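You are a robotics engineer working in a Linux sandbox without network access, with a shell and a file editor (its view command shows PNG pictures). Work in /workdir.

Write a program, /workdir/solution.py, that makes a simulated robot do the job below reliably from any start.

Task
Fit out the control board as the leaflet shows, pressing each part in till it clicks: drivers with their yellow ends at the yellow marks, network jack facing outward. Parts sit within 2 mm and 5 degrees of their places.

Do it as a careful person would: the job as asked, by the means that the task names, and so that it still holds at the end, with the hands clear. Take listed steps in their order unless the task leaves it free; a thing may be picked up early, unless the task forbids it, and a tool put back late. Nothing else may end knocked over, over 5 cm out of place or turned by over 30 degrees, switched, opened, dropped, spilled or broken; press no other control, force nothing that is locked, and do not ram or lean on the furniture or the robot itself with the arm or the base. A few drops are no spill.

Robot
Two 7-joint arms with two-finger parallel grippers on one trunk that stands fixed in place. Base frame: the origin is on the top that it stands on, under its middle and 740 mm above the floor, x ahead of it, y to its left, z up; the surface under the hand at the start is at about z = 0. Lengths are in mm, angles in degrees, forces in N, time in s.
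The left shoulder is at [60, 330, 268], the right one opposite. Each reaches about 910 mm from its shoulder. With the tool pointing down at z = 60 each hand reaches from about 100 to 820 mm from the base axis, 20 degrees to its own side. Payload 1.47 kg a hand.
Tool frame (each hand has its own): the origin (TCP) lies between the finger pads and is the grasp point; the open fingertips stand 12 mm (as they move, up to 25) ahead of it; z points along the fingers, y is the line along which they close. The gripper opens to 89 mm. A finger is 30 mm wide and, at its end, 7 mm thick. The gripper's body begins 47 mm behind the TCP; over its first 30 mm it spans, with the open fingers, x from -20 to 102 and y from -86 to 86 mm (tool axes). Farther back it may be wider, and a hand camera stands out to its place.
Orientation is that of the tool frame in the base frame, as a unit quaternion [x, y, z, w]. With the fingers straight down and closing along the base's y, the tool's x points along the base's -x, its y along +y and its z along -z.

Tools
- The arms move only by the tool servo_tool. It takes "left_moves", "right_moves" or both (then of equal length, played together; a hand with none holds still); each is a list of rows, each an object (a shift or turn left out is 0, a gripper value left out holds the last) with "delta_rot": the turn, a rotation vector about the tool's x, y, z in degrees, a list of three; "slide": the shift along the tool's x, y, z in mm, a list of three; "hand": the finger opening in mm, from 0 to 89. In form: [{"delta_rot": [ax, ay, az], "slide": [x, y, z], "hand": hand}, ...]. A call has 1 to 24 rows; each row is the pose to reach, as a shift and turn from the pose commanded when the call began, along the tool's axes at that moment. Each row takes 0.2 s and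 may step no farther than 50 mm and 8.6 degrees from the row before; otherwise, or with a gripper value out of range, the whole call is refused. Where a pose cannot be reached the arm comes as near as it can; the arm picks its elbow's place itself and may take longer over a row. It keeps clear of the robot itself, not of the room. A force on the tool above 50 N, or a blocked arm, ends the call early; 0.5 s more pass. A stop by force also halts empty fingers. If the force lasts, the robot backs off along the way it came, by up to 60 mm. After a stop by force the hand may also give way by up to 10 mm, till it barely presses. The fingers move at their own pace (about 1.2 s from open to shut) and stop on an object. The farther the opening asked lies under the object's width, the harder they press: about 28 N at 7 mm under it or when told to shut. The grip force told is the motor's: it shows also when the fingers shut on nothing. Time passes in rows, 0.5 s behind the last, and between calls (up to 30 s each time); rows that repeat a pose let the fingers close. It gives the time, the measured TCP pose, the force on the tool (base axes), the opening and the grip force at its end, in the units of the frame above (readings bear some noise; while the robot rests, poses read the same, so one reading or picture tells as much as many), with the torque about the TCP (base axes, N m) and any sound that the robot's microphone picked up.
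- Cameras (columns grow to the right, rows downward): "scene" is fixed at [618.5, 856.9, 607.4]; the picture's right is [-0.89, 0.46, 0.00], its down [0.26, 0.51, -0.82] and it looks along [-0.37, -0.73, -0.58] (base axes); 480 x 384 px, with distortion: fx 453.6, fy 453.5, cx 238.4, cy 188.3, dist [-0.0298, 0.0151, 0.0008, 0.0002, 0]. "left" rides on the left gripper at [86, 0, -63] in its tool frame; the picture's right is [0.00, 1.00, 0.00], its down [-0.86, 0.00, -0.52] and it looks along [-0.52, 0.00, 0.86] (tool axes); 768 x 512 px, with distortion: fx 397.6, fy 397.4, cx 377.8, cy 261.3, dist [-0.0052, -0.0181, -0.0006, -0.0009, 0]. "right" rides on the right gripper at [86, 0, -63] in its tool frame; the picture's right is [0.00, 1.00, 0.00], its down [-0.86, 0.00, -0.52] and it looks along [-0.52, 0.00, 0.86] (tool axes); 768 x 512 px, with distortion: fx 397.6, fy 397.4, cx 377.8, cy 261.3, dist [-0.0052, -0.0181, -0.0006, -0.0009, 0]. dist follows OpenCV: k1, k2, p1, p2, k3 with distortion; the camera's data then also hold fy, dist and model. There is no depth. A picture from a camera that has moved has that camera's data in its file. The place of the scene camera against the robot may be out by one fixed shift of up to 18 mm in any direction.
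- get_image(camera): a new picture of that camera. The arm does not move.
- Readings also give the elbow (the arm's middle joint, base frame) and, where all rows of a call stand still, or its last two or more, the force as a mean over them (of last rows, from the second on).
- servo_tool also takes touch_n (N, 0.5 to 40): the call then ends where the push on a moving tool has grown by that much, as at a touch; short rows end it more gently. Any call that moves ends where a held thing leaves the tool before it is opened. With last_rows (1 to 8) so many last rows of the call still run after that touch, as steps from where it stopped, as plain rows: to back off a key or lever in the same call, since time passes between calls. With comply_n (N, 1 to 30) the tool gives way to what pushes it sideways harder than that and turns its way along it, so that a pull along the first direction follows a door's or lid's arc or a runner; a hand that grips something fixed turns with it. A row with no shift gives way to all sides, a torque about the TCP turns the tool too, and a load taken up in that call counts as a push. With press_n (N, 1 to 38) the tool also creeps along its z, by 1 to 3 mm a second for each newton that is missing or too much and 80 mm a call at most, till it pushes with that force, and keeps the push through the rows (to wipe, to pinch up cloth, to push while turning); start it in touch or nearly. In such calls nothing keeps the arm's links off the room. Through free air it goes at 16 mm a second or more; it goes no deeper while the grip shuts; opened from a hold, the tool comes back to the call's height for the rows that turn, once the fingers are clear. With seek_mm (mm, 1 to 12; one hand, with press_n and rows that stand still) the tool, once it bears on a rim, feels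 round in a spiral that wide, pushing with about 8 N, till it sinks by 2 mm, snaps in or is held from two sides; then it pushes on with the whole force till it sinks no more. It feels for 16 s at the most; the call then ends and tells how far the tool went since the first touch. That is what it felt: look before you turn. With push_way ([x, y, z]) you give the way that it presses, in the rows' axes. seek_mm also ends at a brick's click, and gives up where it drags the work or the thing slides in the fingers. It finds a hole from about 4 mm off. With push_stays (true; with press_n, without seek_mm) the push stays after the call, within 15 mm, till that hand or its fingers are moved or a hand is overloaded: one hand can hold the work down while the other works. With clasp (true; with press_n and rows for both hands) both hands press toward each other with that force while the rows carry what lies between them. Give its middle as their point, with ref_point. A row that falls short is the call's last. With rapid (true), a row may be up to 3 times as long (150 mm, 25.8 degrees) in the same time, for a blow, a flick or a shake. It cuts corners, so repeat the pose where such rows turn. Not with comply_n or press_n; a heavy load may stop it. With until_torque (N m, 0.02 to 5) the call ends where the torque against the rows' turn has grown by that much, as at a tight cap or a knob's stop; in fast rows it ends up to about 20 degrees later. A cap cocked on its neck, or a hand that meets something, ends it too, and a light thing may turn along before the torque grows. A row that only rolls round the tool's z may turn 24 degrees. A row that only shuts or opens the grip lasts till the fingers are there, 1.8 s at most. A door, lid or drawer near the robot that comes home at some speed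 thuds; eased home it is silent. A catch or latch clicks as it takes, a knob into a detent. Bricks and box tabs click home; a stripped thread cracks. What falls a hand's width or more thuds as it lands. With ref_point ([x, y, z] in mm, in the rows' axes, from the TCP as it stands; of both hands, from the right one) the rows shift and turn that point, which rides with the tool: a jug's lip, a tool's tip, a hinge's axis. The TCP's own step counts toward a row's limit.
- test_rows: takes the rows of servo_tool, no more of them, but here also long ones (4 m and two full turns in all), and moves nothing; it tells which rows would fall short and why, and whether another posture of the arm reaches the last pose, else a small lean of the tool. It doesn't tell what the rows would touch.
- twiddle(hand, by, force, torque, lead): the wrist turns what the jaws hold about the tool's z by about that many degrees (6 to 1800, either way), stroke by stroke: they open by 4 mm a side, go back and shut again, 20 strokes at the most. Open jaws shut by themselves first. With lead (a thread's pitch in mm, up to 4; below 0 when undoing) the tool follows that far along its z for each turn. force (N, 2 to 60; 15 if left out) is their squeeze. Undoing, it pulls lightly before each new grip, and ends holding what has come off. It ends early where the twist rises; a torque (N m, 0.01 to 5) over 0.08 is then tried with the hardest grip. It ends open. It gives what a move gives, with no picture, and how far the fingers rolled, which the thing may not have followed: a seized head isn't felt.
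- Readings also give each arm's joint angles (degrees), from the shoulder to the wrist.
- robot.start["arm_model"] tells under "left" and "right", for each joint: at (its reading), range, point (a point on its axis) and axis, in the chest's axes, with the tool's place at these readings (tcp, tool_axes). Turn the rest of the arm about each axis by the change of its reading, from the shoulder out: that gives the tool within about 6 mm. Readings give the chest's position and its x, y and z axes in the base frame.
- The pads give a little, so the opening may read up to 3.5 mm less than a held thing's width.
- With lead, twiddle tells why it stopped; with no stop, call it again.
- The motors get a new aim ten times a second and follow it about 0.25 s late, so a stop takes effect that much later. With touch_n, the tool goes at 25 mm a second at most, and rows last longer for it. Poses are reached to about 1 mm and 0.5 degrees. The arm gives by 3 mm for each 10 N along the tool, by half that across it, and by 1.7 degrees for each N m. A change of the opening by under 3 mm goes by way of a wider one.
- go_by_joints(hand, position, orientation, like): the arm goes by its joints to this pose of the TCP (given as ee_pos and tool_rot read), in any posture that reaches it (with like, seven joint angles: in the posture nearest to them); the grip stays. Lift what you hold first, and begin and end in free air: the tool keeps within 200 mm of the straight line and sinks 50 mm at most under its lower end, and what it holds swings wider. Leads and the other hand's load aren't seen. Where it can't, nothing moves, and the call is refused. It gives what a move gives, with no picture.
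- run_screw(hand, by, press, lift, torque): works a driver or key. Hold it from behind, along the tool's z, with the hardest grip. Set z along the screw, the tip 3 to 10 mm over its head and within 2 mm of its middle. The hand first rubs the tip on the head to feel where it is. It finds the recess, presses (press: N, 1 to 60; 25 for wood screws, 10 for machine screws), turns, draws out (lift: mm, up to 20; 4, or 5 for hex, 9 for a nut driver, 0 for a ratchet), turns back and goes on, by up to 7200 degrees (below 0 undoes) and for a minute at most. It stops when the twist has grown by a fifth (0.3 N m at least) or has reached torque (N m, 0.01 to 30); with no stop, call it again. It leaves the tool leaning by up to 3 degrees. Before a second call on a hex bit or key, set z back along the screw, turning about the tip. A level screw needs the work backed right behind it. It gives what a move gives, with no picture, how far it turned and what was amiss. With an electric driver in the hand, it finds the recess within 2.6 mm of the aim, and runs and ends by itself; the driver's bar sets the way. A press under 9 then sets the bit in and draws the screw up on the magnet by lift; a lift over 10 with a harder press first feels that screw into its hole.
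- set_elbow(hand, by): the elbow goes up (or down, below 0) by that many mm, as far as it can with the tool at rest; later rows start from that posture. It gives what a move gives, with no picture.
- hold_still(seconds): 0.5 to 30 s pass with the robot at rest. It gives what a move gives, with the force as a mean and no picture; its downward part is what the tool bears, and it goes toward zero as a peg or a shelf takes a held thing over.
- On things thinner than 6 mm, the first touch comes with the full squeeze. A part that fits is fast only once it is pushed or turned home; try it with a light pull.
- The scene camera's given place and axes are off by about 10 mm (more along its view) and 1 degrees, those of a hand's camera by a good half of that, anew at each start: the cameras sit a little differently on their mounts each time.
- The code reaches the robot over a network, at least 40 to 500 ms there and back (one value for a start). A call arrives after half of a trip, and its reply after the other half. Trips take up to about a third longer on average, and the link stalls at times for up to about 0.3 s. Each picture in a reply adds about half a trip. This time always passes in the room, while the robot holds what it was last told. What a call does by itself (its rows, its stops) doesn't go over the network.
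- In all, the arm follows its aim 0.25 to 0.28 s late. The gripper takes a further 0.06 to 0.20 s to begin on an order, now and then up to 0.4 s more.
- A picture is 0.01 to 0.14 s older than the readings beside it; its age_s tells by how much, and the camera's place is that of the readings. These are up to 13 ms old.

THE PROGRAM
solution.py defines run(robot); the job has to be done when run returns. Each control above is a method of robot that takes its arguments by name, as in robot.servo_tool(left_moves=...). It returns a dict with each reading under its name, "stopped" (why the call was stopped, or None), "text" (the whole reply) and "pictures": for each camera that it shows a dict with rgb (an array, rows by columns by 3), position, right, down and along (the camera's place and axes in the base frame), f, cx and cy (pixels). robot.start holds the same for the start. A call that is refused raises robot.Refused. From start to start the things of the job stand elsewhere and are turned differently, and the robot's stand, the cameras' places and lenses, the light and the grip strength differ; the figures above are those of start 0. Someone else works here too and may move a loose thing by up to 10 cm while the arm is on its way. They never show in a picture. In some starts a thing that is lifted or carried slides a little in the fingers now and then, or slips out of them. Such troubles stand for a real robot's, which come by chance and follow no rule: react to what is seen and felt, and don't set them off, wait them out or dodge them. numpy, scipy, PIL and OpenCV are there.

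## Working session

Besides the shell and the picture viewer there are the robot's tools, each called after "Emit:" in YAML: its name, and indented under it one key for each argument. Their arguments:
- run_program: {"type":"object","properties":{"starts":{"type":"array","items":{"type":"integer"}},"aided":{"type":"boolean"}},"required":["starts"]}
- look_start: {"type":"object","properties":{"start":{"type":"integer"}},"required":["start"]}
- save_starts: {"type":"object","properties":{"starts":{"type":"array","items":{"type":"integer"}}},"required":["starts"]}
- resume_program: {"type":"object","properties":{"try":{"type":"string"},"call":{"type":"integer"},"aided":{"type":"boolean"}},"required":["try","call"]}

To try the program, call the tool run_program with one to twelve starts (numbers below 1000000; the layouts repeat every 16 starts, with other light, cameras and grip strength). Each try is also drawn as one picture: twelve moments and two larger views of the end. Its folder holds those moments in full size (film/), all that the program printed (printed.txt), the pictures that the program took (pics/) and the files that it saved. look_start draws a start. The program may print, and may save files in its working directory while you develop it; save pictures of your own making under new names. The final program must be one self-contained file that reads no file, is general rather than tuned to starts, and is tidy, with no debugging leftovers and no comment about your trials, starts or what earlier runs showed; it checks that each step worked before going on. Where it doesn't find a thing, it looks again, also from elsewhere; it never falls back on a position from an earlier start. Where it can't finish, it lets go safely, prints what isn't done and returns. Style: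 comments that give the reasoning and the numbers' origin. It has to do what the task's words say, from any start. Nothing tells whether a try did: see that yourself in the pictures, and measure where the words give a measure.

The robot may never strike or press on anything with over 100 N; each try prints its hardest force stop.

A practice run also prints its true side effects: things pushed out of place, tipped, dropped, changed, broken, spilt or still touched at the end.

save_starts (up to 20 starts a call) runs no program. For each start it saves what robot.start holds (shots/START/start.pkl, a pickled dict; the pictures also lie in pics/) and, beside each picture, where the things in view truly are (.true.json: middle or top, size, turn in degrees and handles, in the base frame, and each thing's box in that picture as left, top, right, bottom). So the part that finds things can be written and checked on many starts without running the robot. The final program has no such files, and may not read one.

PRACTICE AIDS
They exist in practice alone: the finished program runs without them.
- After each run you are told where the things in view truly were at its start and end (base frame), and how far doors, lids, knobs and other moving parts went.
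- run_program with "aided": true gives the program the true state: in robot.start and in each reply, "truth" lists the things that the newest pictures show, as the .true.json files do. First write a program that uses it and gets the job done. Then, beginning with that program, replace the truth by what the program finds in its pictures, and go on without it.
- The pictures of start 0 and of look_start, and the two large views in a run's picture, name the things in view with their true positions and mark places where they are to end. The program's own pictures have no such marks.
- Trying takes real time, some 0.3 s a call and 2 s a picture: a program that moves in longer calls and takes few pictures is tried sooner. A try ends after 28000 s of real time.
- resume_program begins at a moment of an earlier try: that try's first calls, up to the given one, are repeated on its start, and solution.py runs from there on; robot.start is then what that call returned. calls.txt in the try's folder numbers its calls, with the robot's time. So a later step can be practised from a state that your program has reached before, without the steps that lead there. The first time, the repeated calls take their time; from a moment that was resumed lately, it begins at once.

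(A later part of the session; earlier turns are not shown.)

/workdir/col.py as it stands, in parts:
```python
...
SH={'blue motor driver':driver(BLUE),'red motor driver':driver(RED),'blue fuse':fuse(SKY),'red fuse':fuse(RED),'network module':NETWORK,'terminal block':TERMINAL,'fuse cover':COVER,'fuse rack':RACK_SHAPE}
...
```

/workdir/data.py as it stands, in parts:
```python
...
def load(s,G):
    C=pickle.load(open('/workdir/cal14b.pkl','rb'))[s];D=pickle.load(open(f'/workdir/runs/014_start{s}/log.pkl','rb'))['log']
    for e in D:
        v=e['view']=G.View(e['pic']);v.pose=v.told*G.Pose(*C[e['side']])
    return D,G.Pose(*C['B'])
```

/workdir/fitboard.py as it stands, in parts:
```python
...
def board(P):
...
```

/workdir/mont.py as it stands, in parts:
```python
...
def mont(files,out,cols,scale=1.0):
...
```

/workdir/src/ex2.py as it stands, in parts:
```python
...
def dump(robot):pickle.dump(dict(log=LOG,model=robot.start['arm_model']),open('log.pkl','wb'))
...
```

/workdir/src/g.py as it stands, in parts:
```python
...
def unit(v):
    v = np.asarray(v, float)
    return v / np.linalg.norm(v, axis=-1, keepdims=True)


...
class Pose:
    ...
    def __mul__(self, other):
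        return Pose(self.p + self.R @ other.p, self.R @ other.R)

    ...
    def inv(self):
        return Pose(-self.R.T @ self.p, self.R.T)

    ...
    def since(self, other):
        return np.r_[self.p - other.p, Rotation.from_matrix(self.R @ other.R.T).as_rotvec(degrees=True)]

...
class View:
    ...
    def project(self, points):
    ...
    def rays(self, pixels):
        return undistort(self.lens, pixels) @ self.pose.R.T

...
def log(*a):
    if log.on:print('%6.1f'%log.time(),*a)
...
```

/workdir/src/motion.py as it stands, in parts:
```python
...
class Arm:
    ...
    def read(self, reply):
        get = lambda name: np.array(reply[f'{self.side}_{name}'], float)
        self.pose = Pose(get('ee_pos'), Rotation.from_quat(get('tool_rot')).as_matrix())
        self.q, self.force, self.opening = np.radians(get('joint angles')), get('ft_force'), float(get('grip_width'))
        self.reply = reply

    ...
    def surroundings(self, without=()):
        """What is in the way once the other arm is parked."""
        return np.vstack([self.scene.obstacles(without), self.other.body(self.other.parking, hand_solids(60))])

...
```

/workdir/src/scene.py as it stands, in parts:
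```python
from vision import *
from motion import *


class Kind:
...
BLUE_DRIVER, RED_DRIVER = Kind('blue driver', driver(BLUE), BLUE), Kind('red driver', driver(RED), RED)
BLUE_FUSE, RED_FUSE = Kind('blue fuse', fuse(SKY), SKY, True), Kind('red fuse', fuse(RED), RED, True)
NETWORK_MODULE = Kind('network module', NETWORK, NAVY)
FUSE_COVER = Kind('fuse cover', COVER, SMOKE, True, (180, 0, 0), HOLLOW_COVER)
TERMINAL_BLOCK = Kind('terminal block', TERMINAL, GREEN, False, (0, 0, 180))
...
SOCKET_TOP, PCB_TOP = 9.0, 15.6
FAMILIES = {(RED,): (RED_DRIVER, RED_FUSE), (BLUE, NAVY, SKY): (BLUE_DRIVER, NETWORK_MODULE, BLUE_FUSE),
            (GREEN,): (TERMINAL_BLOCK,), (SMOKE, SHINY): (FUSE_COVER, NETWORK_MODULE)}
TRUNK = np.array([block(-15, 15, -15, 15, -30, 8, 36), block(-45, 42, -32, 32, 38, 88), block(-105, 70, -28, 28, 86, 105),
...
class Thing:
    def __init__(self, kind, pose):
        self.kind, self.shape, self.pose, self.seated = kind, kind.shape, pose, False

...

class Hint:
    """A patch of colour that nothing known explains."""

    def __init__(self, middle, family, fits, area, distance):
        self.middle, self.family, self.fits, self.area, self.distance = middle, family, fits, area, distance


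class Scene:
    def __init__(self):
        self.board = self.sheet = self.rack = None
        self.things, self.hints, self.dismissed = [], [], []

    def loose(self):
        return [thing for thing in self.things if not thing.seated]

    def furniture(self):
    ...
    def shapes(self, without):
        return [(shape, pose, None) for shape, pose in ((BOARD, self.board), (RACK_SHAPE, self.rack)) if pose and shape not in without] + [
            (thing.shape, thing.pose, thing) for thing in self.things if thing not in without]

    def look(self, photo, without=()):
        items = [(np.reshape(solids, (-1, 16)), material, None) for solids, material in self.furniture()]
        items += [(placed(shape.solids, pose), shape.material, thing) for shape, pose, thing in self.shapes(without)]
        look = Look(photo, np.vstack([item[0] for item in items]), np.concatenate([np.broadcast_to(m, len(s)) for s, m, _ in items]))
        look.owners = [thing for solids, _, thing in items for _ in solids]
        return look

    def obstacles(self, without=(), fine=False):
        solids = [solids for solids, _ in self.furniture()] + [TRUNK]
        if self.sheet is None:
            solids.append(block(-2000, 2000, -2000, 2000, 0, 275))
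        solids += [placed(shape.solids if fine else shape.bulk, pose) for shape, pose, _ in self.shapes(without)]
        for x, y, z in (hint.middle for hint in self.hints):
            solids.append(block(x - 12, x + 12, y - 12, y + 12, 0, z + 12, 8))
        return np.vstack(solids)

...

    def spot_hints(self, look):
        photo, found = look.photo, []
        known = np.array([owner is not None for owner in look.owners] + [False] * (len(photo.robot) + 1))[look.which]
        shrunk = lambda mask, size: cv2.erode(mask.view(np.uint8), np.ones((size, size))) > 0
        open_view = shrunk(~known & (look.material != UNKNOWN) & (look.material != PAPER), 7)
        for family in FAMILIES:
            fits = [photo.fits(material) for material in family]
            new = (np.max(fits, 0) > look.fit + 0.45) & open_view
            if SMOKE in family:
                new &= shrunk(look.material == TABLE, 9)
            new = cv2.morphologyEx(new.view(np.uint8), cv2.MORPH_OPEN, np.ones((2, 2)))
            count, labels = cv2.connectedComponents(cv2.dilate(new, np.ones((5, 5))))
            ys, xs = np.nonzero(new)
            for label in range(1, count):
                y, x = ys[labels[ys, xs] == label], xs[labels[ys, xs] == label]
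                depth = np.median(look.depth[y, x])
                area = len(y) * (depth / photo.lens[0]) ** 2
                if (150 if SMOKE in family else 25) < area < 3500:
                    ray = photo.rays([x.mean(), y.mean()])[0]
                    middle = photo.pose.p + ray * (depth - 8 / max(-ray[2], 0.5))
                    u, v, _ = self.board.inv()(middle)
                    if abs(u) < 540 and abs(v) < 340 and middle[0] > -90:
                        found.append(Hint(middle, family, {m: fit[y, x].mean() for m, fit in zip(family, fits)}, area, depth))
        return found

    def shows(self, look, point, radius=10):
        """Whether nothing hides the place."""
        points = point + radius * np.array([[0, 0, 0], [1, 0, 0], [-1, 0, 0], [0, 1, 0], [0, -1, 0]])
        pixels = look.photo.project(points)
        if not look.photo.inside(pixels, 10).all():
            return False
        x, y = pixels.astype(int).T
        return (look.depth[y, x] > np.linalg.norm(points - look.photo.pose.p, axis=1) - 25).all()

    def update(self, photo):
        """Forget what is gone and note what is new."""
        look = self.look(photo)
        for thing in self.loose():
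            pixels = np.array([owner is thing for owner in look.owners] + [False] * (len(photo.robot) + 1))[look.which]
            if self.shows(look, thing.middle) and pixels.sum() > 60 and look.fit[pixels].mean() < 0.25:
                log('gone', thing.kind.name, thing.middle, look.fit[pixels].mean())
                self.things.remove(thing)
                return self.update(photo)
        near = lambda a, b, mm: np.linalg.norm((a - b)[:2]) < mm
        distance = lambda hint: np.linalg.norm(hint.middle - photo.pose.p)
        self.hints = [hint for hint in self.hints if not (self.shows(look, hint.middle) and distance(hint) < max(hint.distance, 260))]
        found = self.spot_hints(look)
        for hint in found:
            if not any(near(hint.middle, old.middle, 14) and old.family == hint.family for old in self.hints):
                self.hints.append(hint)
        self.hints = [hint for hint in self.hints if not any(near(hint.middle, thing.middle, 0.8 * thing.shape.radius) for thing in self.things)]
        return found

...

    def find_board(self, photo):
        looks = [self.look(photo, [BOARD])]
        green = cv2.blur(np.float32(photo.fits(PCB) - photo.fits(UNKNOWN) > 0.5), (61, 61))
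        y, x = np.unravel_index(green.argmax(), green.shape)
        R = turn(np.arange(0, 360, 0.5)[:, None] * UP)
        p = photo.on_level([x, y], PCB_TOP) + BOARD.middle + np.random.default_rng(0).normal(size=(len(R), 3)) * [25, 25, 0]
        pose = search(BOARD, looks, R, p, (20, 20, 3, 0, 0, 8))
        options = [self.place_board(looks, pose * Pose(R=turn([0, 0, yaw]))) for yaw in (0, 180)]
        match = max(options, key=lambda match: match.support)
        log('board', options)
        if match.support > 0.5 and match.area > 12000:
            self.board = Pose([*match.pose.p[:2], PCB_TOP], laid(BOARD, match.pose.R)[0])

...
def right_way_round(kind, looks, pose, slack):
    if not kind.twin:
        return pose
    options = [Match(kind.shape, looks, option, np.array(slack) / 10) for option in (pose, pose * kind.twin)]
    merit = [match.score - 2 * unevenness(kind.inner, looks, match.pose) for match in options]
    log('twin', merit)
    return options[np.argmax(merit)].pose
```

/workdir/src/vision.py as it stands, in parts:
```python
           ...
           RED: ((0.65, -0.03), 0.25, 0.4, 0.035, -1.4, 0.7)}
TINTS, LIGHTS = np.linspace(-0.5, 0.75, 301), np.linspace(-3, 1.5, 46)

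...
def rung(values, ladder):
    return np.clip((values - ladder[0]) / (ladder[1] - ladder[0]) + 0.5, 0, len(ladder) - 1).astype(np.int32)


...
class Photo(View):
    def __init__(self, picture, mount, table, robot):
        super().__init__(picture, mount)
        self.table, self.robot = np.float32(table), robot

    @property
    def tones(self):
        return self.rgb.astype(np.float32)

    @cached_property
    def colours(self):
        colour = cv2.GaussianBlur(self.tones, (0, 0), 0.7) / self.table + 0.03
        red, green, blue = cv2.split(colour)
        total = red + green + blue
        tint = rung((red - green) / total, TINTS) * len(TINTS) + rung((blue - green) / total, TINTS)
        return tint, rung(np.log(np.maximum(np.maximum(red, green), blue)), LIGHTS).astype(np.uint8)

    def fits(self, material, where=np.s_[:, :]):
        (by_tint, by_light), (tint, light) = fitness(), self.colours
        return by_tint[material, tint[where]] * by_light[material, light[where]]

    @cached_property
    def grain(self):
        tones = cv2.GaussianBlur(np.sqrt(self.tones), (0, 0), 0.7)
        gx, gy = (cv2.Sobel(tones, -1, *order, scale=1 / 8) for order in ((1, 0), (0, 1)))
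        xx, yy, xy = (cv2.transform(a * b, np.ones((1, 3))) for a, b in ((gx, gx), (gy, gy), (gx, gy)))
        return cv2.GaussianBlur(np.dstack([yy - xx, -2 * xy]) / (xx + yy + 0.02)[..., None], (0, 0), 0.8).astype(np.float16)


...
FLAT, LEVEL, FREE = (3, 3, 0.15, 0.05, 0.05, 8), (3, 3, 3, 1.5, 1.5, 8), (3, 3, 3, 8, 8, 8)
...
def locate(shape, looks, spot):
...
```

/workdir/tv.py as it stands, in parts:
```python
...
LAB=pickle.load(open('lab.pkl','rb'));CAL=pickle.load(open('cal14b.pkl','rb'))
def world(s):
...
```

View /workdir/v/a.png

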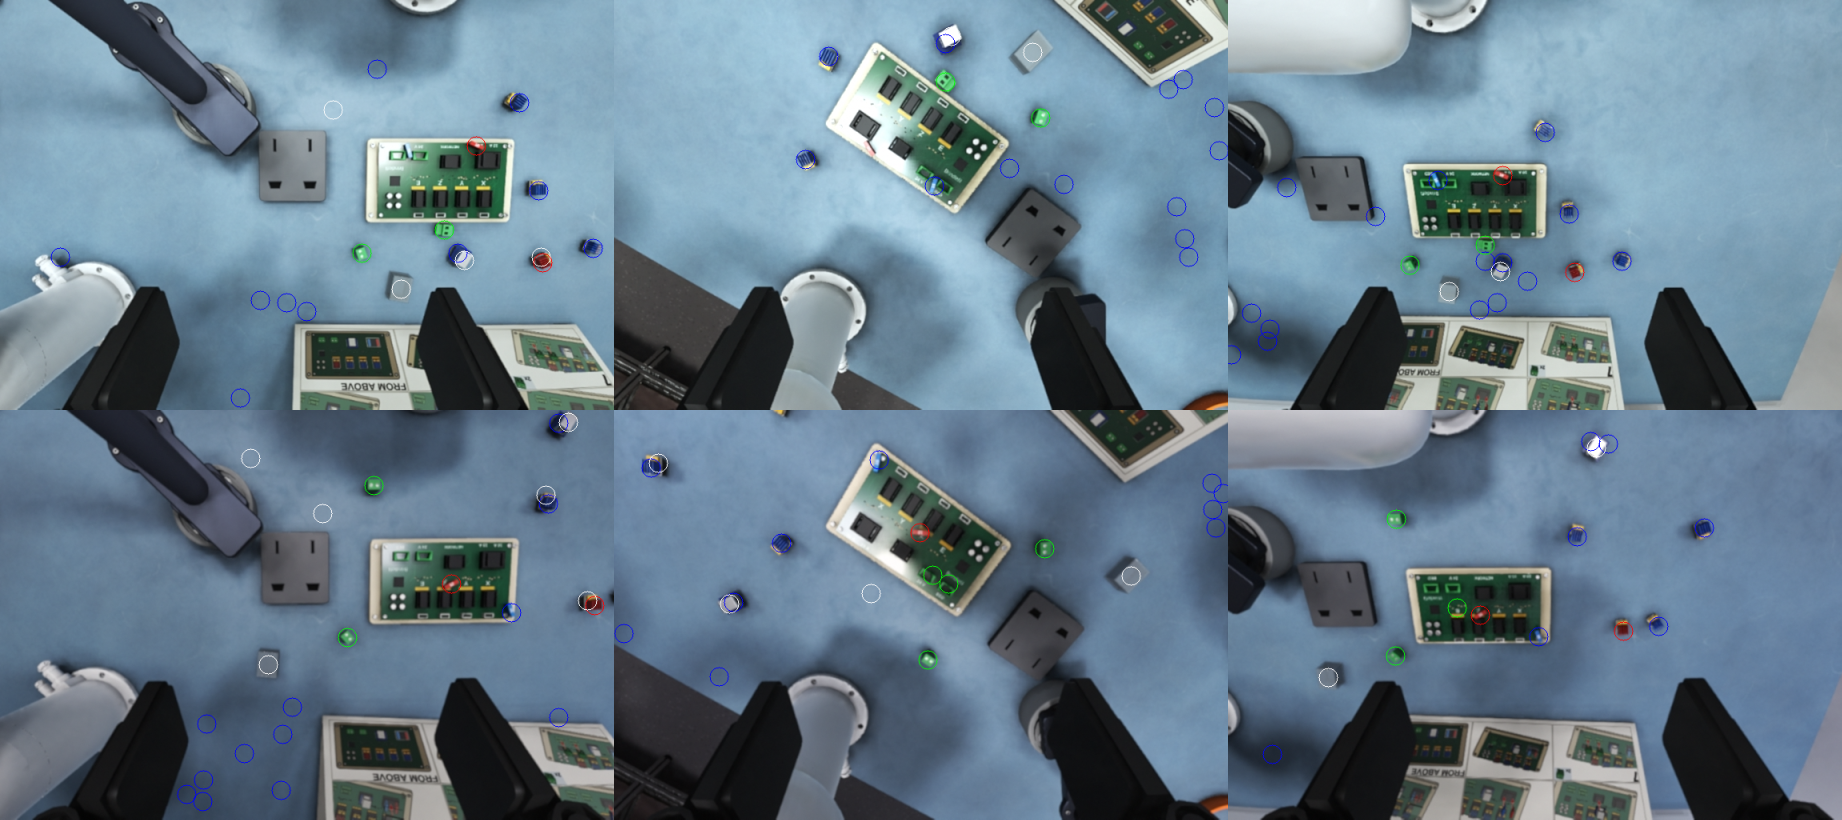

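```bash
cd /workdir; python - <<'E'
import re
s=open('src/vision.py').read()
s=s.replace("np.linspace(-0.5, 0.75, 301)","np.linspace(-0.5, 0.75, 256)")
s=s.replace("return tint, rung(np.log","return tint.astype(np.uint16), rung(np.log")
open('src/vision.py','w').write(s)
s=open('src/scene.py').read()
a=s.index("class Hint:");b=s.index("class Scene:")
s=s[:a]+'''class Hint:
    """A patch of colour that nothing known explains."""

    def __init__(self, middle, family, fits, area, distance):
        self.middle, self.family, self.fits, self.area, self.distance = middle, family, fits, area, distance


def apart(a, b):
    return np.linalg.norm((a - b)[..., :2], axis=-1)


'''+s[b:]
a=s.index("    def spot_hints");b=s.index("    def shows")
s=s[:a]+'''    def spot_hints(self, look):
        photo, found = look.photo, []
        known = np.array([owner is not None for owner in look.owners] + [False] * (len(photo.robot) + 1))[look.which]
        shrunk = lambda mask, size: cv2.erode(mask.view(np.uint8), np.ones((size, size))) > 0
        open_view = shrunk(~known & (look.material != UNKNOWN) & (look.material != PAPER), 7)
        for family, (kinds, least_area, height) in FAMILIES.items():
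            fits = [photo.fits(material) for material in family]
            new = (np.max(fits, 0) > look.fit + 0.45) & open_view
            if SMOKE in family:
                new &= shrunk(look.material == TABLE, 9) & ~taken
            new = cv2.morphologyEx(new.view(np.uint8), cv2.MORPH_OPEN, np.ones((2, 2)))
            count, labels = cv2.connectedComponents(cv2.dilate(new, np.ones((5, 5))))
            ys, xs = np.nonzero(new)
            for label in range(1, count):
                y, x = ys[labels[ys, xs] == label], xs[labels[ys, xs] == label]
                depth = np.median(look.depth[y, x])
                area = len(y) * (depth / photo.lens[0]) ** 2
                if least_area < area < 3500:
                    ray = photo.rays([x.mean(), y.mean()])[0]
                    middle = photo.pose.p + ray * (depth - height / max(-ray[2], 0.5))
                    u, v, _ = self.board.inv()(middle)
                    c = photo.contrast(y, x)
                    if abs(u) < 540 and abs(v) < 340 and middle[0] > -90:
                        found.append(Hint(middle, family, {m: fit[y, x].mean() for m, fit in zip(family, fits)}, area, depth))
                        found[-1].c = c
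            taken = False
        return found

'''.replace(" & ~taken","").replace("            taken = False\n","")+s[b:]
s=s.replace('''FAMILIES = {(RED,): (RED_DRIVER, RED_FUSE), (BLUE, NAVY, SKY): (BLUE_DRIVER, NETWORK_MODULE, BLUE_FUSE),
            (GREEN,): (TERMINAL_BLOCK,), (SMOKE, SHINY): (FUSE_COVER, NETWORK_MODULE)}''','''FAMILIES = {(RED,): ((RED_DRIVER, RED_FUSE), 25, 9), (BLUE, NAVY, SKY): ((BLUE_DRIVER, NETWORK_MODULE, BLUE_FUSE), 25, 9),
            (GREEN,): ((TERMINAL_BLOCK,), 25, 11), (SMOKE, SHINY): ((FUSE_COVER, NETWORK_MODULE), 150, 14)}''')
open('src/scene.py','w').write(s)
s=open('src/vision.py').read()
s=s.replace('''    @cached_property
    def grain(self):''','''    def contrast(self, y, x):
        """How sharply the colour changes at the rim of a patch of pixels."""
        lo, hi = np.maximum([y.min() - 8, x.min() - 8], 0), (y.max() + 9, x.max() + 9)
        tones = np.log(self.rgb[lo[0]:hi[0], lo[1]:hi[1]] + np.float32(15))
        patch = np.zeros(tones.shape[:2], np.uint8)
        patch[y - lo[0], x - lo[1]] = 1
        rim = cv2.morphologyEx(patch, cv2.MORPH_GRADIENT, np.ones((3, 3))) > 0
        step = cv2.morphologyEx(cv2.GaussianBlur(tones, (0, 0), 1.0), cv2.MORPH_GRADIENT, np.ones((5, 5)))
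        return np.median(np.linalg.norm(step[rim], axis=1))

    @cached_property
    def grain(self):''')
open('src/vision.py','w').write(s)
E
cat > th2.py <<'E'
from tv import *
from scene import *
import g
g.log.on=False
rows=[]
for s in S:
    D,B,sol,mat,photo=world(s);sc=Scene();sc.board=B
    for n,p,R,ids,q in LAB[s]:
        if 'leaflet' in n:sc.sheet=Pose(p,R)*LEANING
        if 'rack' in n:sc.rack=Pose(p,R)
    for i,e in enumerate(D):
        if e['tag'][:3] not in('sur','boa','clo'):continue
        T=[(n,Pose(p,R)(SH[n].middle)) for n,p,R,ids,q in LAB[s] if n in SH and 'rack' not in n]
        for h in sc.spot_hints(sc.look(photo(i))):
            n,c=min(T,key=lambda t:apart(t[1],h.middle))
            rows.append((s,i,e['tag'][:3],h.family[0],n,apart(c,h.middle),h.area,h.c,h.distance,h.middle,h.fits))
pickle.dump(rows,open('h.pkl','wb'))
E
time python th2.py; python - <<'E'
import pickle,numpy as np
np.set_printoptions(precision=2,suppress=True,linewidth=190)
R=pickle.load(open('/workdir/h.pkl','rb'))
pc=lambda x:np.percentile(x,[0,2,10,50,90,98,100])
for f in sorted({r[3] for r in R}):
    print('family',f)
    for n in sorted({r[4] for r in R}):
        X=np.array([r[5:8] for r in R if r[3]==f and r[4]==n and r[5]<22])
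        if len(X)>2:print('  ',n.ljust(18),len(X),'err',pc(X[:,0])[3:],'area',pc(X[:,1]).round()[1:6],'c',pc(X[:,2])[:4])
    X=np.array([r[5:8] for r in R if r[3]==f and r[5]>=22])
    if len(X):print('   false',len(X),'area',pc(X[:,1]).round(),'c',pc(X[:,2]))
E
```

```text
family 9
   blue fuse          12 err [ 8.16 12.53 15.03 15.72] area [153. 154. 175. 447. 641.] c [0.07 0.16 0.48 0.62]
   blue motor driver  23 err [10.73 12.9  15.64 16.29] area [151. 152. 160. 219. 276.] c [0.85 0.87 0.98 1.34]
   fuse cover         135 err [ 2.96 11.3  16.04 21.62] area [ 576.  987. 1684. 2269. 2680.] c [0.12 0.14 0.18 0.32]
   network module     128 err [ 7.36 13.51 17.52 19.44] area [204. 344. 525. 718. 929.] c [0.2  0.27 0.41 0.89]
   red fuse           12 err [ 9.53 13.52 14.19 14.37] area [157. 164. 176. 207. 222.] c [0.63 0.69 0.92 1.13]
   red motor driver   19 err [ 8.44 13.91 15.02 15.27] area [151. 151. 166. 230. 356.] c [0.26 0.38 0.8  1.23]
   false 80 area [ 153.  170.  202.  541. 1920. 3050. 3298.] c [0.02 0.02 0.02 0.03 0.08 0.84 1.04]
family 11
   terminal block     288 err [ 4.46  8.55 14.12 19.21] area [108. 196. 316. 520. 622.] c [0.29 0.46 0.54 0.7 ]
   false 84 area [ 25.  25.  27.  38.  77. 216. 585.] c [0.15 0.28 0.53 0.86 1.33 1.79 1.88]
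family 13
   blue fuse          149 err [ 5.47 13.63 18.74 21.51] area [ 35.  60. 215. 465. 594.] c [0.06 0.32 0.5  0.82]
   blue motor driver  375 err [ 6.39 13.92 18.34 21.98] area [ 99. 302. 429. 742. 863.] c [0.1  0.33 0.6  1.07]
   network module     157 err [ 4.64 10.57 15.41 16.58] area [  38.  158.  440.  844. 1045.] c [0.34 0.56 0.66 0.95]
   false 240 area [  25.   26.   30.   66.  598. 1737. 3183.] c [0.02 0.02 0.03 0.06 0.62 1.77 2.27]
family 15
   red fuse           146 err [ 4.33  9.45 14.5  19.18] area [ 72. 122. 260. 405. 458.] c [0.55 0.72 0.9  1.24]
   red motor driver   135 err [ 5.95 12.65 15.41 17.38] area [165. 243. 350. 558. 653.] c [0.59 0.77 0.98 1.39]
   false 7 area [ 64.  80. 147. 306. 527. 537. 539.] c [0.96 0.98 1.07 1.38 1.61 1.65 1.66]
real	0m18.629s
user	0m16.818s
sys	0m1.430s
```

```bash
cd /workdir; python - <<'E'
import pickle,numpy as np
np.set_printoptions(precision=2,suppress=True,linewidth=190)
R=pickle.load(open('/workdir/h.pkl','rb'))
for r in R:
    if r[5]>=22 and r[7]>(0.09 if r[3]==9 else 0.25) and r[6]>{9:300,11:85,13:40,15:25}[r[3]]:print(r[:5],'%.0f a%.0f c%.2f d%.0f'%r[5:9],r[9].round(),np.array(list(r[10].values())))
for n in ('blue fuse','blue motor driver','network module'):
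    X=np.array([list(r[10].values()) for r in R if r[3]==13 and r[4]==n and r[5]<22 and r[7]>.25 and r[6]>40]);print(n,np.bincount(X.argmax(1),minlength=3),X.mean(0),X.std(0))
for n in ('fuse cover','network module'):
    X=np.array([list(r[10].values()) for r in R if r[3]==9 and r[4]==n and r[5]<22 and r[7]>.09 and r[6]>300]);print(n,np.bincount(X.argmax(1),minlength=2),X.mean(0),X.std(0))
E
```

```text
(1, 14, 'sur', 13, 'blue fuse') 172 a43 c1.63 d618 [238. 122.  10.] [0.08 0.02 0.53]
(1, 25, 'clo', 11, 'blue fuse') 63 a115 c0.92 d356 [347. 169.  31.] [0.67]
(2, 0, 'sur', 15, 'terminal block') 102 a539 c1.28 d639 [553. 204.   9.] [0.9]
(2, 2, 'sur', 15, 'blue motor driver') 64 a306 c1.66 d572 [581. 265.   9.] [0.86]
(2, 2, 'sur', 15, 'terminal block') 105 a303 c1.14 d563 [554. 207.   9.] [0.88]
(2, 3, 'boa', 15, 'blue motor driver') 65 a519 c1.56 d442 [587. 266.   9.] [0.91]
(2, 6, 'clo', 15, 'terminal block') 100 a202 c1.38 d254 [553. 200.   9.] [0.97]
(2, 6, 'clo', 13, 'blue motor driver') 26 a731 c1.02 d392 [253. 327.   8.] [0.7  0.11 0.35]
(3, 8, 'clo', 11, 'terminal block') 23 a343 c0.54 d410 [224. 287.   9.] [0.78]
(4, 6, 'clo', 13, 'blue motor driver') 25 a864 c1.26 d441 [592. 390.   7.] [0.78 0.09 0.22]
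(4, 18, 'boa', 11, 'terminal block') 55 a87 c1.84 d295 [314. 169.  35.] [0.68]
(4, 29, 'clo', 9, 'network module') 32 a542 c0.77 d466 [368. 126.  11.] [0.41 0.8 ]
(5, 0, 'sur', 13, 'terminal block') 427 a268 c0.62 d585 [ -19. -308.   10.] [0.05 0.01 0.65]
(5, 2, 'sur', 13, 'terminal block') 209 a84 c0.29 d592 [ 68. -25.  10.] [0.08 0.01 0.67]
(5, 2, 'sur', 13, 'terminal block') 90 a61 c1.19 d540 [190.  24.  12.] [0.06 0.01 0.59]
(5, 2, 'sur', 13, 'terminal block') 397 a54 c0.35 d843 [ 151. -377.    9.] [0.1  0.02 0.64]
(5, 3, 'boa', 13, 'terminal block') 90 a116 c0.37 d359 [191.  30.   9.] [0.06 0.01 0.63]
(5, 8, 'clo', 15, 'red fuse') 23 a64 c1.57 d313 [258. 221.   9.] [0.76]
(5, 10, 'clo', 15, 'red fuse') 30 a394 c0.96 d388 [274. 239.   8.] [0.82]
(5, 10, 'clo', 13, 'blue fuse') 32 a40 c0.49 d339 [204. 170.   9.] [0.04 0.01 0.55]
(5, 19, 'sur', 13, 'terminal block') 99 a363 c1.32 d607 [184.  36.  10.] [0.04 0.01 0.6 ]
(5, 19, 'sur', 13, 'blue fuse') 99 a98 c1.77 d601 [146.  73.  10.] [0.05 0.01 0.51]
(5, 19, 'sur', 13, 'blue fuse') 103 a57 c1.93 d599 [129.  89.  12.] [0.05 0.01 0.52]
(5, 20, 'boa', 13, 'blue fuse') 117 a50 c1.58 d368 [116.  84.  12.] [0.07 0.02 0.42]
(5, 22, 'boa', 13, 'terminal block') 101 a76 c1.05 d363 [175.  -2.   9.] [0.06 0.01 0.57]
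(5, 22, 'boa', 13, 'terminal block') 88 a80 c1.51 d342 [192.  24.  10.] [0.05 0.01 0.57]
(5, 23, 'clo', 13, 'blue fuse') 33 a210 c0.63 d341 [185. 140.   9.] [0.03 0.   0.74]
(5, 29, 'clo', 13, 'blue fuse') 93 a231 c2.27 d370 [157.  70.  10.] [0.05 0.01 0.48]
(5, 29, 'clo', 9, 'blue motor driver') 236 a965 c0.19 d366 [160. 498.  13.] [0.98 0.2 ]
(6, 6, 'clo', 13, 'red fuse') 22 a103 c1.72 d384 [352. 328.   7.] [0.05 0.01 0.67]
(6, 25, 'clo', 13, 'red fuse') 26 a125 c2.08 d358 [355. 329.   9.] [0.05 0.01 0.84]
(7, 4, 'boa', 11, 'red fuse') 79 a150 c0.83 d312 [212. 124.  27.] [0.83]
(7, 14, 'clo', 13, 'blue fuse') 30 a505 c0.82 d400 [398. 191.   8.] [0.03 0.   0.82]
(7, 27, 'clo', 9, 'network module') 22 a847 c0.93 d406 [225. 414.  11.] [0.27 0.78]
(9, 12, 'clo', 11, 'terminal block') 23 a585 c0.86 d462 [203. 293.   6.] [0.69]
(9, 31, 'clo', 13, 'blue motor driver') 24 a626 c1.33 d342 [349. 424.   8.] [0.69 0.17 0.21]
(10, 6, 'clo', 9, 'network module') 27 a544 c0.30 d383 [538. 277.  12.] [0.42 0.86]
(10, 19, 'clo', 11, 'red fuse') 35 a143 c1.00 d249 [268. 170.  19.] [0.79]
(10, 19, 'clo', 9, 'fuse cover') 36 a823 c0.34 d398 [315. 352.  10.] [0.9  0.25]
(11, 12, 'clo', 13, 'blue motor driver') 25 a711 c1.12 d333 [319. 359.   7.] [0.78 0.16 0.21]
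(13, 10, 'clo', 13, 'blue motor driver') 24 a834 c1.51 d434 [270. 301.   7.] [0.8  0.14 0.18]
blue fuse [  0   0 141] [0.07 0.01 0.78] [0.04 0.02 0.1 ]
blue motor driver [353  10   5] [0.74 0.25 0.26] [0.08 0.14 0.1 ]
network module [98 39 16] [0.6  0.52 0.37] [0.1  0.16 0.11]
fuse cover [130   5] [0.87 0.52] [0.07 0.12]
network module [  1 118] [0.42 0.87] [0.16 0.04]
```

```bash
cd /workdir; python - <<'E'
s=open('src/scene.py').read()
a=s.index("FAMILIES = ");b=s.index("TRUNK = ")
s=s[:a]+'''Family = namedtuple('Family', 'kinds area contrast height')
FAMILIES = [Family((RED_DRIVER, RED_FUSE), 25, 0.2, 9), Family((BLUE_DRIVER, NETWORK_MODULE, BLUE_FUSE), 35, 0.2, 9),
            Family((TERMINAL_BLOCK,), 85, 0.2, 11), Family((FUSE_COVER,), 300, 0.06, 14)]
STEEP = 0.57
'''+s[b:]
s=s.replace("from motion import *\n","from motion import *\nfrom collections import namedtuple\n")
a=s.index("class Hint:");b=s.index("def apart")
s=s[:a]+'''class Hint:
    """A patch of colour that nothing known explains."""

    def __init__(self, middle, family, fits, distance):
        self.middle, self.family, self.fits, self.distance = middle, family, fits, distance


'''+s[b:]
s=s.replace("self.kind, self.shape, self.pose, self.seated = kind, kind.shape, pose, False","self.kind, self.shape, self.pose, self.seated, self.held = kind, kind.shape, pose, False, False")
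s=s.replace("if not thing.seated]","if not thing.seated and not thing.held]")
s=s.replace("for shape, pose, _ in self.shapes(without)]\n        for x, y, z","for shape, pose, thing in self.shapes(without) if not (thing and thing.held)]\n        for x, y, z")
s=s.replace("look.owners = [thing for solids, _, thing in items for _ in solids]","look.owners = [thing for solids, _, thing in items for _ in solids] + [None] * (len(photo.robot) + 1)")
a=s.index("    def spot_hints");b=s.index("    def shows")
s=s[:a]+'''    def on_bench(self, points):
        return (np.abs(self.board.inv()(points)[..., :2]) < (540, 340)).all(-1) & (points[..., 0] > -50)

    def spot_hints(self, look):
        photo, found = look.photo, []
        known = np.array([owner is not None for owner in look.owners])[look.which]
        shrunk = lambda mask, size: cv2.erode(mask.view(np.uint8), np.ones((size, size))) > 0
        open_view = shrunk(~known & (look.material != UNKNOWN) & (look.material != PAPER), 7)
        for family in FAMILIES:
            fits = {kind: photo.fits(kind.colour) for kind in family.kinds}
            new = (np.max(list(fits.values()), 0) > look.fit + 0.45) & open_view
            if FUSE_COVER in fits:
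                new = (np.maximum(fits[FUSE_COVER], photo.fits(SHINY)) > look.fit + 0.45) & shrunk(look.material == TABLE, 9)
            new = cv2.morphologyEx(new.view(np.uint8), cv2.MORPH_OPEN, np.ones((2, 2)))
            count, labels = cv2.connectedComponents(cv2.dilate(new, np.ones((5, 5))))
            ys, xs = np.nonzero(new)
            for label in range(1, count):
                y, x = ys[labels[ys, xs] == label], xs[labels[ys, xs] == label]
                depth, ray = np.median(look.depth[y, x]), photo.rays([x.mean(), y.mean()])[0]
                area = len(y) * (depth / photo.lens[0]) ** 2
                if family.area < area < 3500 and -ray[2] > STEEP and photo.contrast(y, x) > family.contrast:
                    hint = Hint(photo.pose.p + ray * (depth + family.height / ray[2]), family, {kind: fit[y, x].mean() for kind, fit in fits.items()}, depth)
                    if self.on_bench(hint.middle) and max(hint.fits.values()) > 0.55:
                        found.append(hint)
        return found

'''+s[b:]
a=s.index("    def update");b=s.index("    def find_board")
s=s[:a]+'''    def unexplained(self, hints):
        return [hint for hint in hints if not any(apart(hint.middle, thing.middle) < 0.8 * thing.shape.radius for thing in self.things if not thing.held)
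                and not any(apart(hint.middle, old.middle) < 12 and hint.family is old.family for old in self.dismissed)]

    def update(self, photo):
        """Forget what is gone and note what is new."""
        look = self.look(photo)
        for thing in self.loose():
            pixels = np.array([owner is thing for owner in look.owners])[look.which]
            if self.shows(look, thing.middle) and pixels.sum() > 60 and look.fit[pixels].mean() < 0.25:
                log('gone', thing.kind.name, thing.middle, look.fit[pixels].mean())
                self.things.remove(thing)
                return self.update(photo)
        def outdated(hint):
            sight = hint.middle - photo.pose.p
            return self.shows(look, hint.middle) and np.linalg.norm(sight) < max(hint.distance, 260) and -unit(sight)[2] > STEEP + 0.05
        self.hints = [hint for hint in self.hints if not outdated(hint)]
        found = self.unexplained(self.spot_hints(look))
        self.hints += [hint for hint in found if not any(apart(hint.middle, old.middle) < 20 and old.family is hint.family for old in self.hints)]
        return found

    def identify(self, photos, spot, kinds):
        looks = [self.look(photo) for photo in photos]
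        kind, match = max(((kind, locate(kind.shape, looks, spot)) for kind in kinds), key=lambda pair: pair[1].score * (1 + pair[1].support))
        log('identify', spot, kind.name, match)
        if match.score < 0.45 * match.area or match.support < 0.4 or match.area < 100:
            return None
        thing = Thing(kind, right_way_round(kind, looks, match.pose, LEVEL))
        self.things.append(thing)
        self.hints = self.unexplained(self.hints)
        return thing

'''+s[b:]
open('src/scene.py','w').write(s)
s=open('src/vision.py').read()
s=s.replace("return np.median(np.linalg.norm(step[rim], axis=1))","return np.quantile(np.linalg.norm(step[rim], axis=1), 0.25)")
open('src/vision.py','w').write(s)
E
cat > th3.py <<'E'
from tv import *
from scene import *
import g,scene
msgs=[];scene.log=lambda *a:msgs.append(a)
NM={'blue motor driver':BLUE_DRIVER,'red motor driver':RED_DRIVER,'blue fuse':BLUE_FUSE,'red fuse':RED_FUSE,'network module':NETWORK_MODULE,'terminal block':TERMINAL_BLOCK,'fuse cover':FUSE_COVER}
for s in eval(sys.argv[1]):
    D,B,sol,mat,photo=world(s)
    for i,e in enumerate(D[:-1]):
        if not e['tag'].startswith('close') or not D[i+1]['tag'].startswith('pre'):continue
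        n=e['tag'][6:];P=[photo(i),photo(i+1)];T=[Pose(p,R) for m,p,R,ids,q in LAB[s] if m==n and i in ids and i+1 in ids]
        if not T:continue
        T=min(T,key=lambda t:np.linalg.norm(P[0].project(t.p)-[384,256]));k=NM[n];c=T(k.shape.middle)
        sc=Scene();sc.board=B
        for m,p,R,ids,q in LAB[s]:
            if 'leaflet' in m:sc.sheet=Pose(p,R)*LEANING
            if 'rack' in m:sc.rack=Pose(p,R)
        H=[[h for h in sc.update(p) if k in h.family.kinds and apart(h.middle,c)<25] for p in P]
        if not all(H):print(s,i,n,'NO HINT',[len(h) for h in H]);continue
        H=[min(h,key=lambda h:apart(h.middle,c)) for h in H];spot=(H[0].middle+H[1].middle)/2;msgs.clear()
        t=sc.identify(P,spot,H[0].family.kinds)
        if t is None or t.kind is not k:print(s,i,n,'WRONG',msgs);continue
        err=min((np.linalg.norm(t.pose.since(T*F)[3:]).round(1),np.abs(t.middle-c).max().round(1)) for F in k.turns)
        if err[0]>2.5 or err[1]>.8 or apart(H[0].middle,H[1].middle)>10 or k is TERMINAL_BLOCK:print(s,i,n,err,'spot',spot-c,'apart %.0f'%apart(H[0].middle,H[1].middle),np.round(msgs[-1][1]) if k.twin else '')
E
(python th3.py "S[:6]" > o1.txt & python th3.py "S[6:]" > o2.txt; wait); cat o1.txt o2.txt
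```

```text
1 10 red fuse (0.7, 1.1) spot [1.25 4.66 5.53] apart 3 
1 23 terminal block (1.1, 0.2) spot [-1.72  1.58  0.18] apart 4 [197.  52.]
1 27 blue motor driver NO HINT [0, 1]
1 29 terminal block (0.4, 0.2) spot [-1.32 -3.37 -0.14] apart 2 [217. 117.]
2 6 terminal block (0.3, 0.6) spot [-0.97  2.62  0.26] apart 7 [194.  76.]
2 8 blue fuse NO HINT [1, 0]
2 10 terminal block (0.5, 0.4) spot [ 0.11 -2.65  0.11] apart 3 [257. 138.]
3 6 terminal block (1.1, 0.3) spot [-1.36  2.92  0.22] apart 6 [162.  45.]
3 19 terminal block NO HINT [0, 1]
4 8 terminal block (0.7, 0.2) spot [-2.84  0.97  0.13] apart 4 [183.  29.]
4 10 terminal block (17.3, 0.8) spot [0.6  1.51 2.57] apart 1 [46.  8.]
5 6 network module NO HINT [2, 0]
5 8 terminal block (0.5, 0.5) spot [-0.43 -0.74  4.97] apart 1 [27. 67.]
5 12 terminal block (1.0, 0.1) spot [-0.32 -3.34 -0.1 ] apart 4 [206.  40.]
5 16 red fuse (2.6, 0.8) spot [-1.64  2.19  2.49] apart 6 
5 29 blue motor driver NO HINT [0, 1]
6 15 blue fuse (0.6, 0.5) spot [-6.85  7.39 -7.93] apart 11 
6 19 terminal block (0.9, 0.2) spot [-0.36  2.55  0.08] apart 3 [189.  53.]
6 21 terminal block (1.4, 0.3) spot [-0.59  2.47  0.13] apart 3 [262. 157.]
7 10 terminal block (1.3, 0.3) spot [-3.26  0.16 -0.14] apart 6 [169.  45.]
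7 12 fuse cover NO HINT [0, 1]
7 14 terminal block (0.3, 0.1) spot [ 1.76  2.1  -0.14] apart 4 [200. 100.]
7 21 blue motor driver NO HINT [1, 0]
9 10 terminal block NO HINT [0, 0]
9 27 network module NO HINT [1, 0]
9 29 blue motor driver NO HINT [0, 1]
9 31 terminal block (0.4, 0.2) spot [-3.12  2.5  -0.22] apart 7 [125.  46.]
10 8 terminal block (0.3, 0.1) spot [-2.43 -3.22  0.04] apart 5 [149. -30.]
10 10 red fuse (0.8, 1.2) spot [-6.05  1.72  0.61] apart 2 
10 19 terminal block (0.3, 0.0) spot [-1.91  9.04 -0.54] apart 11 [-103. -208.]
11 12 terminal block (0.2, 0.3) spot [-6.28  5.36 -0.36] apart 8 [ 14. -78.]
11 16 terminal block (0.3, 0.2) spot [-0.92  1.81 -0.12] apart 6 [222.  85.]
11 29 blue motor driver NO HINT [1, 0]
12 6 terminal block (0.0, 0.1) spot [-1.04  3.97  0.04] apart 7 [197.  25.]
12 8 terminal block (0.5, 0.1) spot [-4.26  1.13 -0.04] apart 8 [191.  66.]
12 23 blue motor driver NO HINT [1, 0]
13 6 network module NO HINT [1, 0]
13 14 terminal block (0.2, 0.2) spot [-1.24 -2.23  0.12] apart 4 [230.  97.]
13 16 terminal block NO HINT [0, 1]
```

```bash
cd /workdir; cat > th4.py <<'E'
exec(open('th3.py').read().split('for s in eval')[0])
ims=[]
for s,i in ((1,27),(3,19),(5,7),(5,29),(7,12),(7,22),(9,10),(9,11),(9,28),(9,29),(11,30),(12,24),(13,7),(13,16),(4,10),(4,11),(5,8),(5,9)):
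    D,B,sol,mat,photo=world(s);e=D[i];n=e['tag'].split(' ',1)[1];p=photo(i);k=NM[n]
    T=min([Pose(q,R) for m,q,R,ids,_ in LAB[s] if m==n and i in ids],key=lambda t:np.linalg.norm(p.project(t.p)-[384,256]));c=T(k.shape.middle)
    sc=Scene();sc.board=B
    for m,q,R,ids,_ in LAB[s]:
        if 'leaflet' in m:sc.sheet=Pose(q,R)*LEANING
        if 'rack' in m:sc.rack=Pose(q,R)
    F=[f for f in FAMILIES if k in f.kinds][0];scene.FAMILIES=[F._replace(contrast=0)];oc=Photo.contrast;cs=[]
    Photo.contrast=lambda self,y,x:(cs.append((np.linalg.norm([x.mean(),y.mean()]-p.project(c)).round(),len(y),oc(self,y,x).round(2),self.fits(k.colour,(y,x)).mean().round(2))),1)[1]
    L=sc.look(p);sc.spot_hints(L);Photo.contrast=oc;print(s,i,n,sorted(cs)[:2],(c-p.pose.p)[2]/np.linalg.norm(c-p.pose.p))
    x,y=p.project(c).astype(int);w=np.s_[max(y-60,0):y+60,x-60:x+60]
    ims+=[cv2.resize(np.hstack([p.rgb[w][...,::-1],np.dstack([p.fits(k.colour)[w],L.fit[w],L.fit[w]*0]).__mul__(255).astype(np.uint8)]),None,fx=1.3,fy=1.3)]
mont(ims,'v/a.png',5)
E
python th4.py
```

```text
1 27 blue motor driver [(7.0, 1292, 0.11, 0.77)] -0.8690423245857664
3 19 terminal block [(10.0, 872, 0.2, 0.78)] -0.7009703234100858
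5 7 network module [(16.0, 1410, 0.5, 0.5), (305.0, 1543, 0.96, 0.09)] -0.848031385061756
5 29 blue motor driver [(135.0, 204, 0.03, 0.05), (226.0, 2928, 0.03, 0.09)] -0.8671872978854912
7 12 fuse cover [(5.0, 5099, 0.12, 0.53)] -0.8672150362405144
7 22 blue motor driver [(28.0, 3710, 0.05, 0.44), (265.0, 1500, 0.62, 0.74)] -0.8406716877040281
9 10 terminal block [(4.0, 847, 0.2, 0.71)] -0.696317161915022
9 11 terminal block [(7.0, 592, 0.2, 0.79)] -0.6938686357723841
9 28 network module [(42.0, 4619, 0.17, 0.31), (142.0, 2454, 0.86, 0.23)] -0.8473356771085812
9 29 blue motor driver [(18.0, 3111, 0.12, 0.43), (125.0, 2325, 0.47, 0.71)] -0.8505212363472254
11 30 blue motor driver [(15.0, 1317, 0.15, 0.51), (350.0, 1014, 1.15, 0.75)] -0.8548699760837666
12 24 blue motor driver [(32.0, 4618, 0.07, 0.31), (330.0, 1185, 0.64, 0.68)] -0.8577156327542734
13 7 network module [(14.0, 1329, 0.37, 0.43), (203.0, 1334, 0.78, 0.01)] -0.8605962371688345
13 16 terminal block [(7.0, 879, 0.14, 0.76), (214.0, 1921, 0.46, 0.88)] -0.7033541545018506
4 10 terminal block [(5.0, 1072, 0.41, 0.92), (202.0, 1721, 0.68, 0.92)] -0.8537891428120977
4 11 terminal block [(7.0, 1750, 0.42, 0.89), (239.0, 2465, 0.55, 0.92)] -0.8574945718619054
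5 8 terminal block [(5.0, 1172, 0.85, 0.93), (267.0, 889, 0.3, 0.84)] -0.8452094953290822
5 9 terminal block [(3.0, 1741, 0.73, 0.92)] -0.8455403586697968
```

View /workdir/v/a.png

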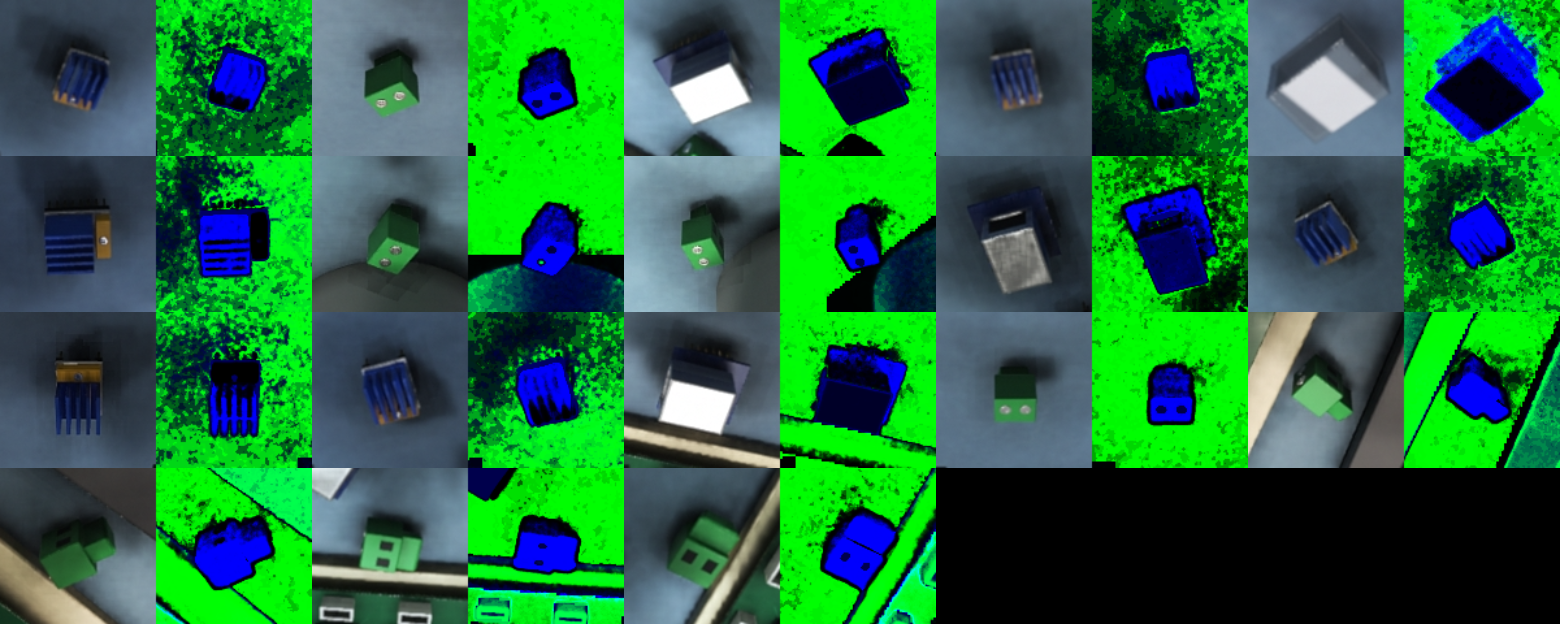

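```bash
cd /workdir; python - <<'E'
s=open('src/vision.py').read()
s=s.replace("return np.quantile(np.linalg.norm(step[rim], axis=1), 0.25)","return np.median(np.linalg.norm(step[rim], axis=1))")
s=s.replace('''    def contrast(self, y, x):''','''    def stands_out(self):
        """Pixels whose tint differs from that of their surroundings."""
        around = cv2.resize(cv2.medianBlur(np.ascontiguousarray(self.rgb[4::8, 4::8]), 17), self.rgb.shape[1::-1]) / self.table + 0.03
        here = cv2.GaussianBlur(self.tones, (0, 0), 1.0) / self.table + 0.03
        return np.abs(here / here.sum(2, keepdims=True) - around / around.sum(2, keepdims=True)).sum(2) > 0.09

    def contrast(self, y, x):''')
open('src/vision.py','w').write(s)
s=open('src/scene.py').read()
s=s.replace("(look.material != PAPER), 7)","(look.material != PAPER), 7) & photo.stands_out()")
s=s.replace("300, 0.06, 14","300, 0.09, 14").replace("max(hint.fits.values()) > 0.55","max(hint.fits.values()) > 0.3")
s=s.replace("""            if FUSE_COVER in fits:
""","""            if FUSE_COVER in fits:
""").replace(" and max(hint.fits.values()) > 0.3","")
open('src/scene.py','w').write(s)
E
cat > th2.py <<'E'
from tv import *
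from scene import *
import g
g.log.on=False
NM={'blue motor driver':BLUE_DRIVER,'red motor driver':RED_DRIVER,'blue fuse':BLUE_FUSE,'red fuse':RED_FUSE,'network module':NETWORK_MODULE,'terminal block':TERMINAL_BLOCK,'fuse cover':FUSE_COVER}
for s in eval(sys.argv[1]):
    D,B,sol,mat,photo=world(s);sc=Scene();sc.board=B
    for n,p,R,ids,q in LAB[s]:
        if 'leaflet' in n:sc.sheet=Pose(p,R)*LEANING
        if 'rack' in n:sc.rack=Pose(p,R)
    for i,e in enumerate(D):
        T=[(NM[n],Pose(p,R)(SH[n].middle),i in ids) for n,p,R,ids,q in LAB[s] if n in NM];P=photo(i);L=sc.look(P);H=sc.spot_hints(L)
        for h in H:
            k,c,_=min(T,key=lambda t:apart(t[1],h.middle)+15*(t[0] not in h.family.kinds))
            if apart(c,h.middle)>22:print(s,i,'false',h.family.kinds[0].name,h.middle.round(),round(h.distance),np.array(list(h.fits.values())),k.name,apart(c,h.middle).round())
        for k,c,v in T:
            if v and sc.shows(L,c,15) and unit(P.pose.p-c)[2]>.65 and not any(k in h.family.kinds and apart(c,h.middle)<22 for h in H):print(s,i,'MISSED',k.name,c.round(),np.linalg.norm(P.pose.p-c).round())
E
(python th2.py "S[:6]" > o1.txt & python th2.py "S[6:]" > o2.txt; wait); cat o1.txt o2.txt
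```

```text
1 5 MISSED blue fuse [407. 152.   3.] 235.0
1 10 MISSED network module [453. 113.  12.] 154.0
1 14 MISSED blue driver [452. 512.  11.] 436.0
1 15 MISSED blue fuse [407. 152.   3.] 488.0
1 16 MISSED blue fuse [407. 152.   3.] 344.0
2 0 false red driver [553. 204.   9.] 639 [0.9 0.9] terminal block 102.0
2 2 false red driver [581. 265.   9.] 572 [0.86 0.86] blue driver 64.0
2 2 false red driver [554. 207.   9.] 563 [0.88 0.88] terminal block 105.0
2 6 false red driver [553. 200.   9.] 254 [0.97 0.97] terminal block 100.0
2 7 false red driver [555. 203.   9.] 166 [0.97 0.97] terminal block 104.0
4 0 MISSED blue fuse [89. 60.  2.] 450.0
4 1 MISSED blue fuse [89. 60.  2.] 468.0
4 5 MISSED network module [391. 147.  12.] 233.0
4 20 MISSED network module [391. 147.  12.] 260.0
5 0 MISSED blue fuse [218. 141.  18.] 458.0
5 1 MISSED red fuse [277. 210.  18.] 404.0
5 2 false blue driver [ 68. -25.  10.] 592 [0.08 0.01 0.67] blue fuse 224.0
5 2 MISSED blue fuse [218. 141.  18.] 468.0
5 4 MISSED blue fuse [218. 141.  18.] 302.0
5 5 MISSED blue fuse [218. 141.  18.] 304.0
5 8 MISSED network module [381.  97.  12.] 180.0
5 9 MISSED blue fuse [218. 141.  18.] 201.0
5 14 MISSED red fuse [277. 210.  18.] 171.0
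5 16 MISSED blue fuse [218. 141.  18.] 204.0
5 19 MISSED blue fuse [218. 141.  18.] 518.0
5 22 MISSED blue fuse [218. 141.  18.] 290.0
6 1 MISSED blue fuse [363. 297.  17.] 423.0
6 2 MISSED blue fuse [363. 297.  17.] 448.0
6 4 MISSED blue fuse [363. 297.  17.] 225.0
6 11 MISSED blue fuse [363. 297.  17.] 427.0
6 13 MISSED blue fuse [363. 297.  17.] 211.0
7 1 MISSED blue fuse [370. 181.  17.] 405.0
7 2 MISSED network module [245. 405.  12.] 447.0
7 4 false terminal block [211. 124.  27.] 312 [0.82] red fuse 79.0
7 15 false fuse cover [186. -78.  15.] 366 [0.89] fuse cover 24.0
9 2 MISSED blue fuse [415. 210.  17.] 473.0
9 14 MISSED network module [385. 436.  12.] 444.0
9 15 MISSED blue driver [442. 426.  11.] 418.0
9 15 MISSED network module [385. 436.  12.] 419.0
9 15 MISSED blue fuse [415. 210.  17.] 445.0
12 0 MISSED blue fuse [169. 189.   2.] 469.0
```

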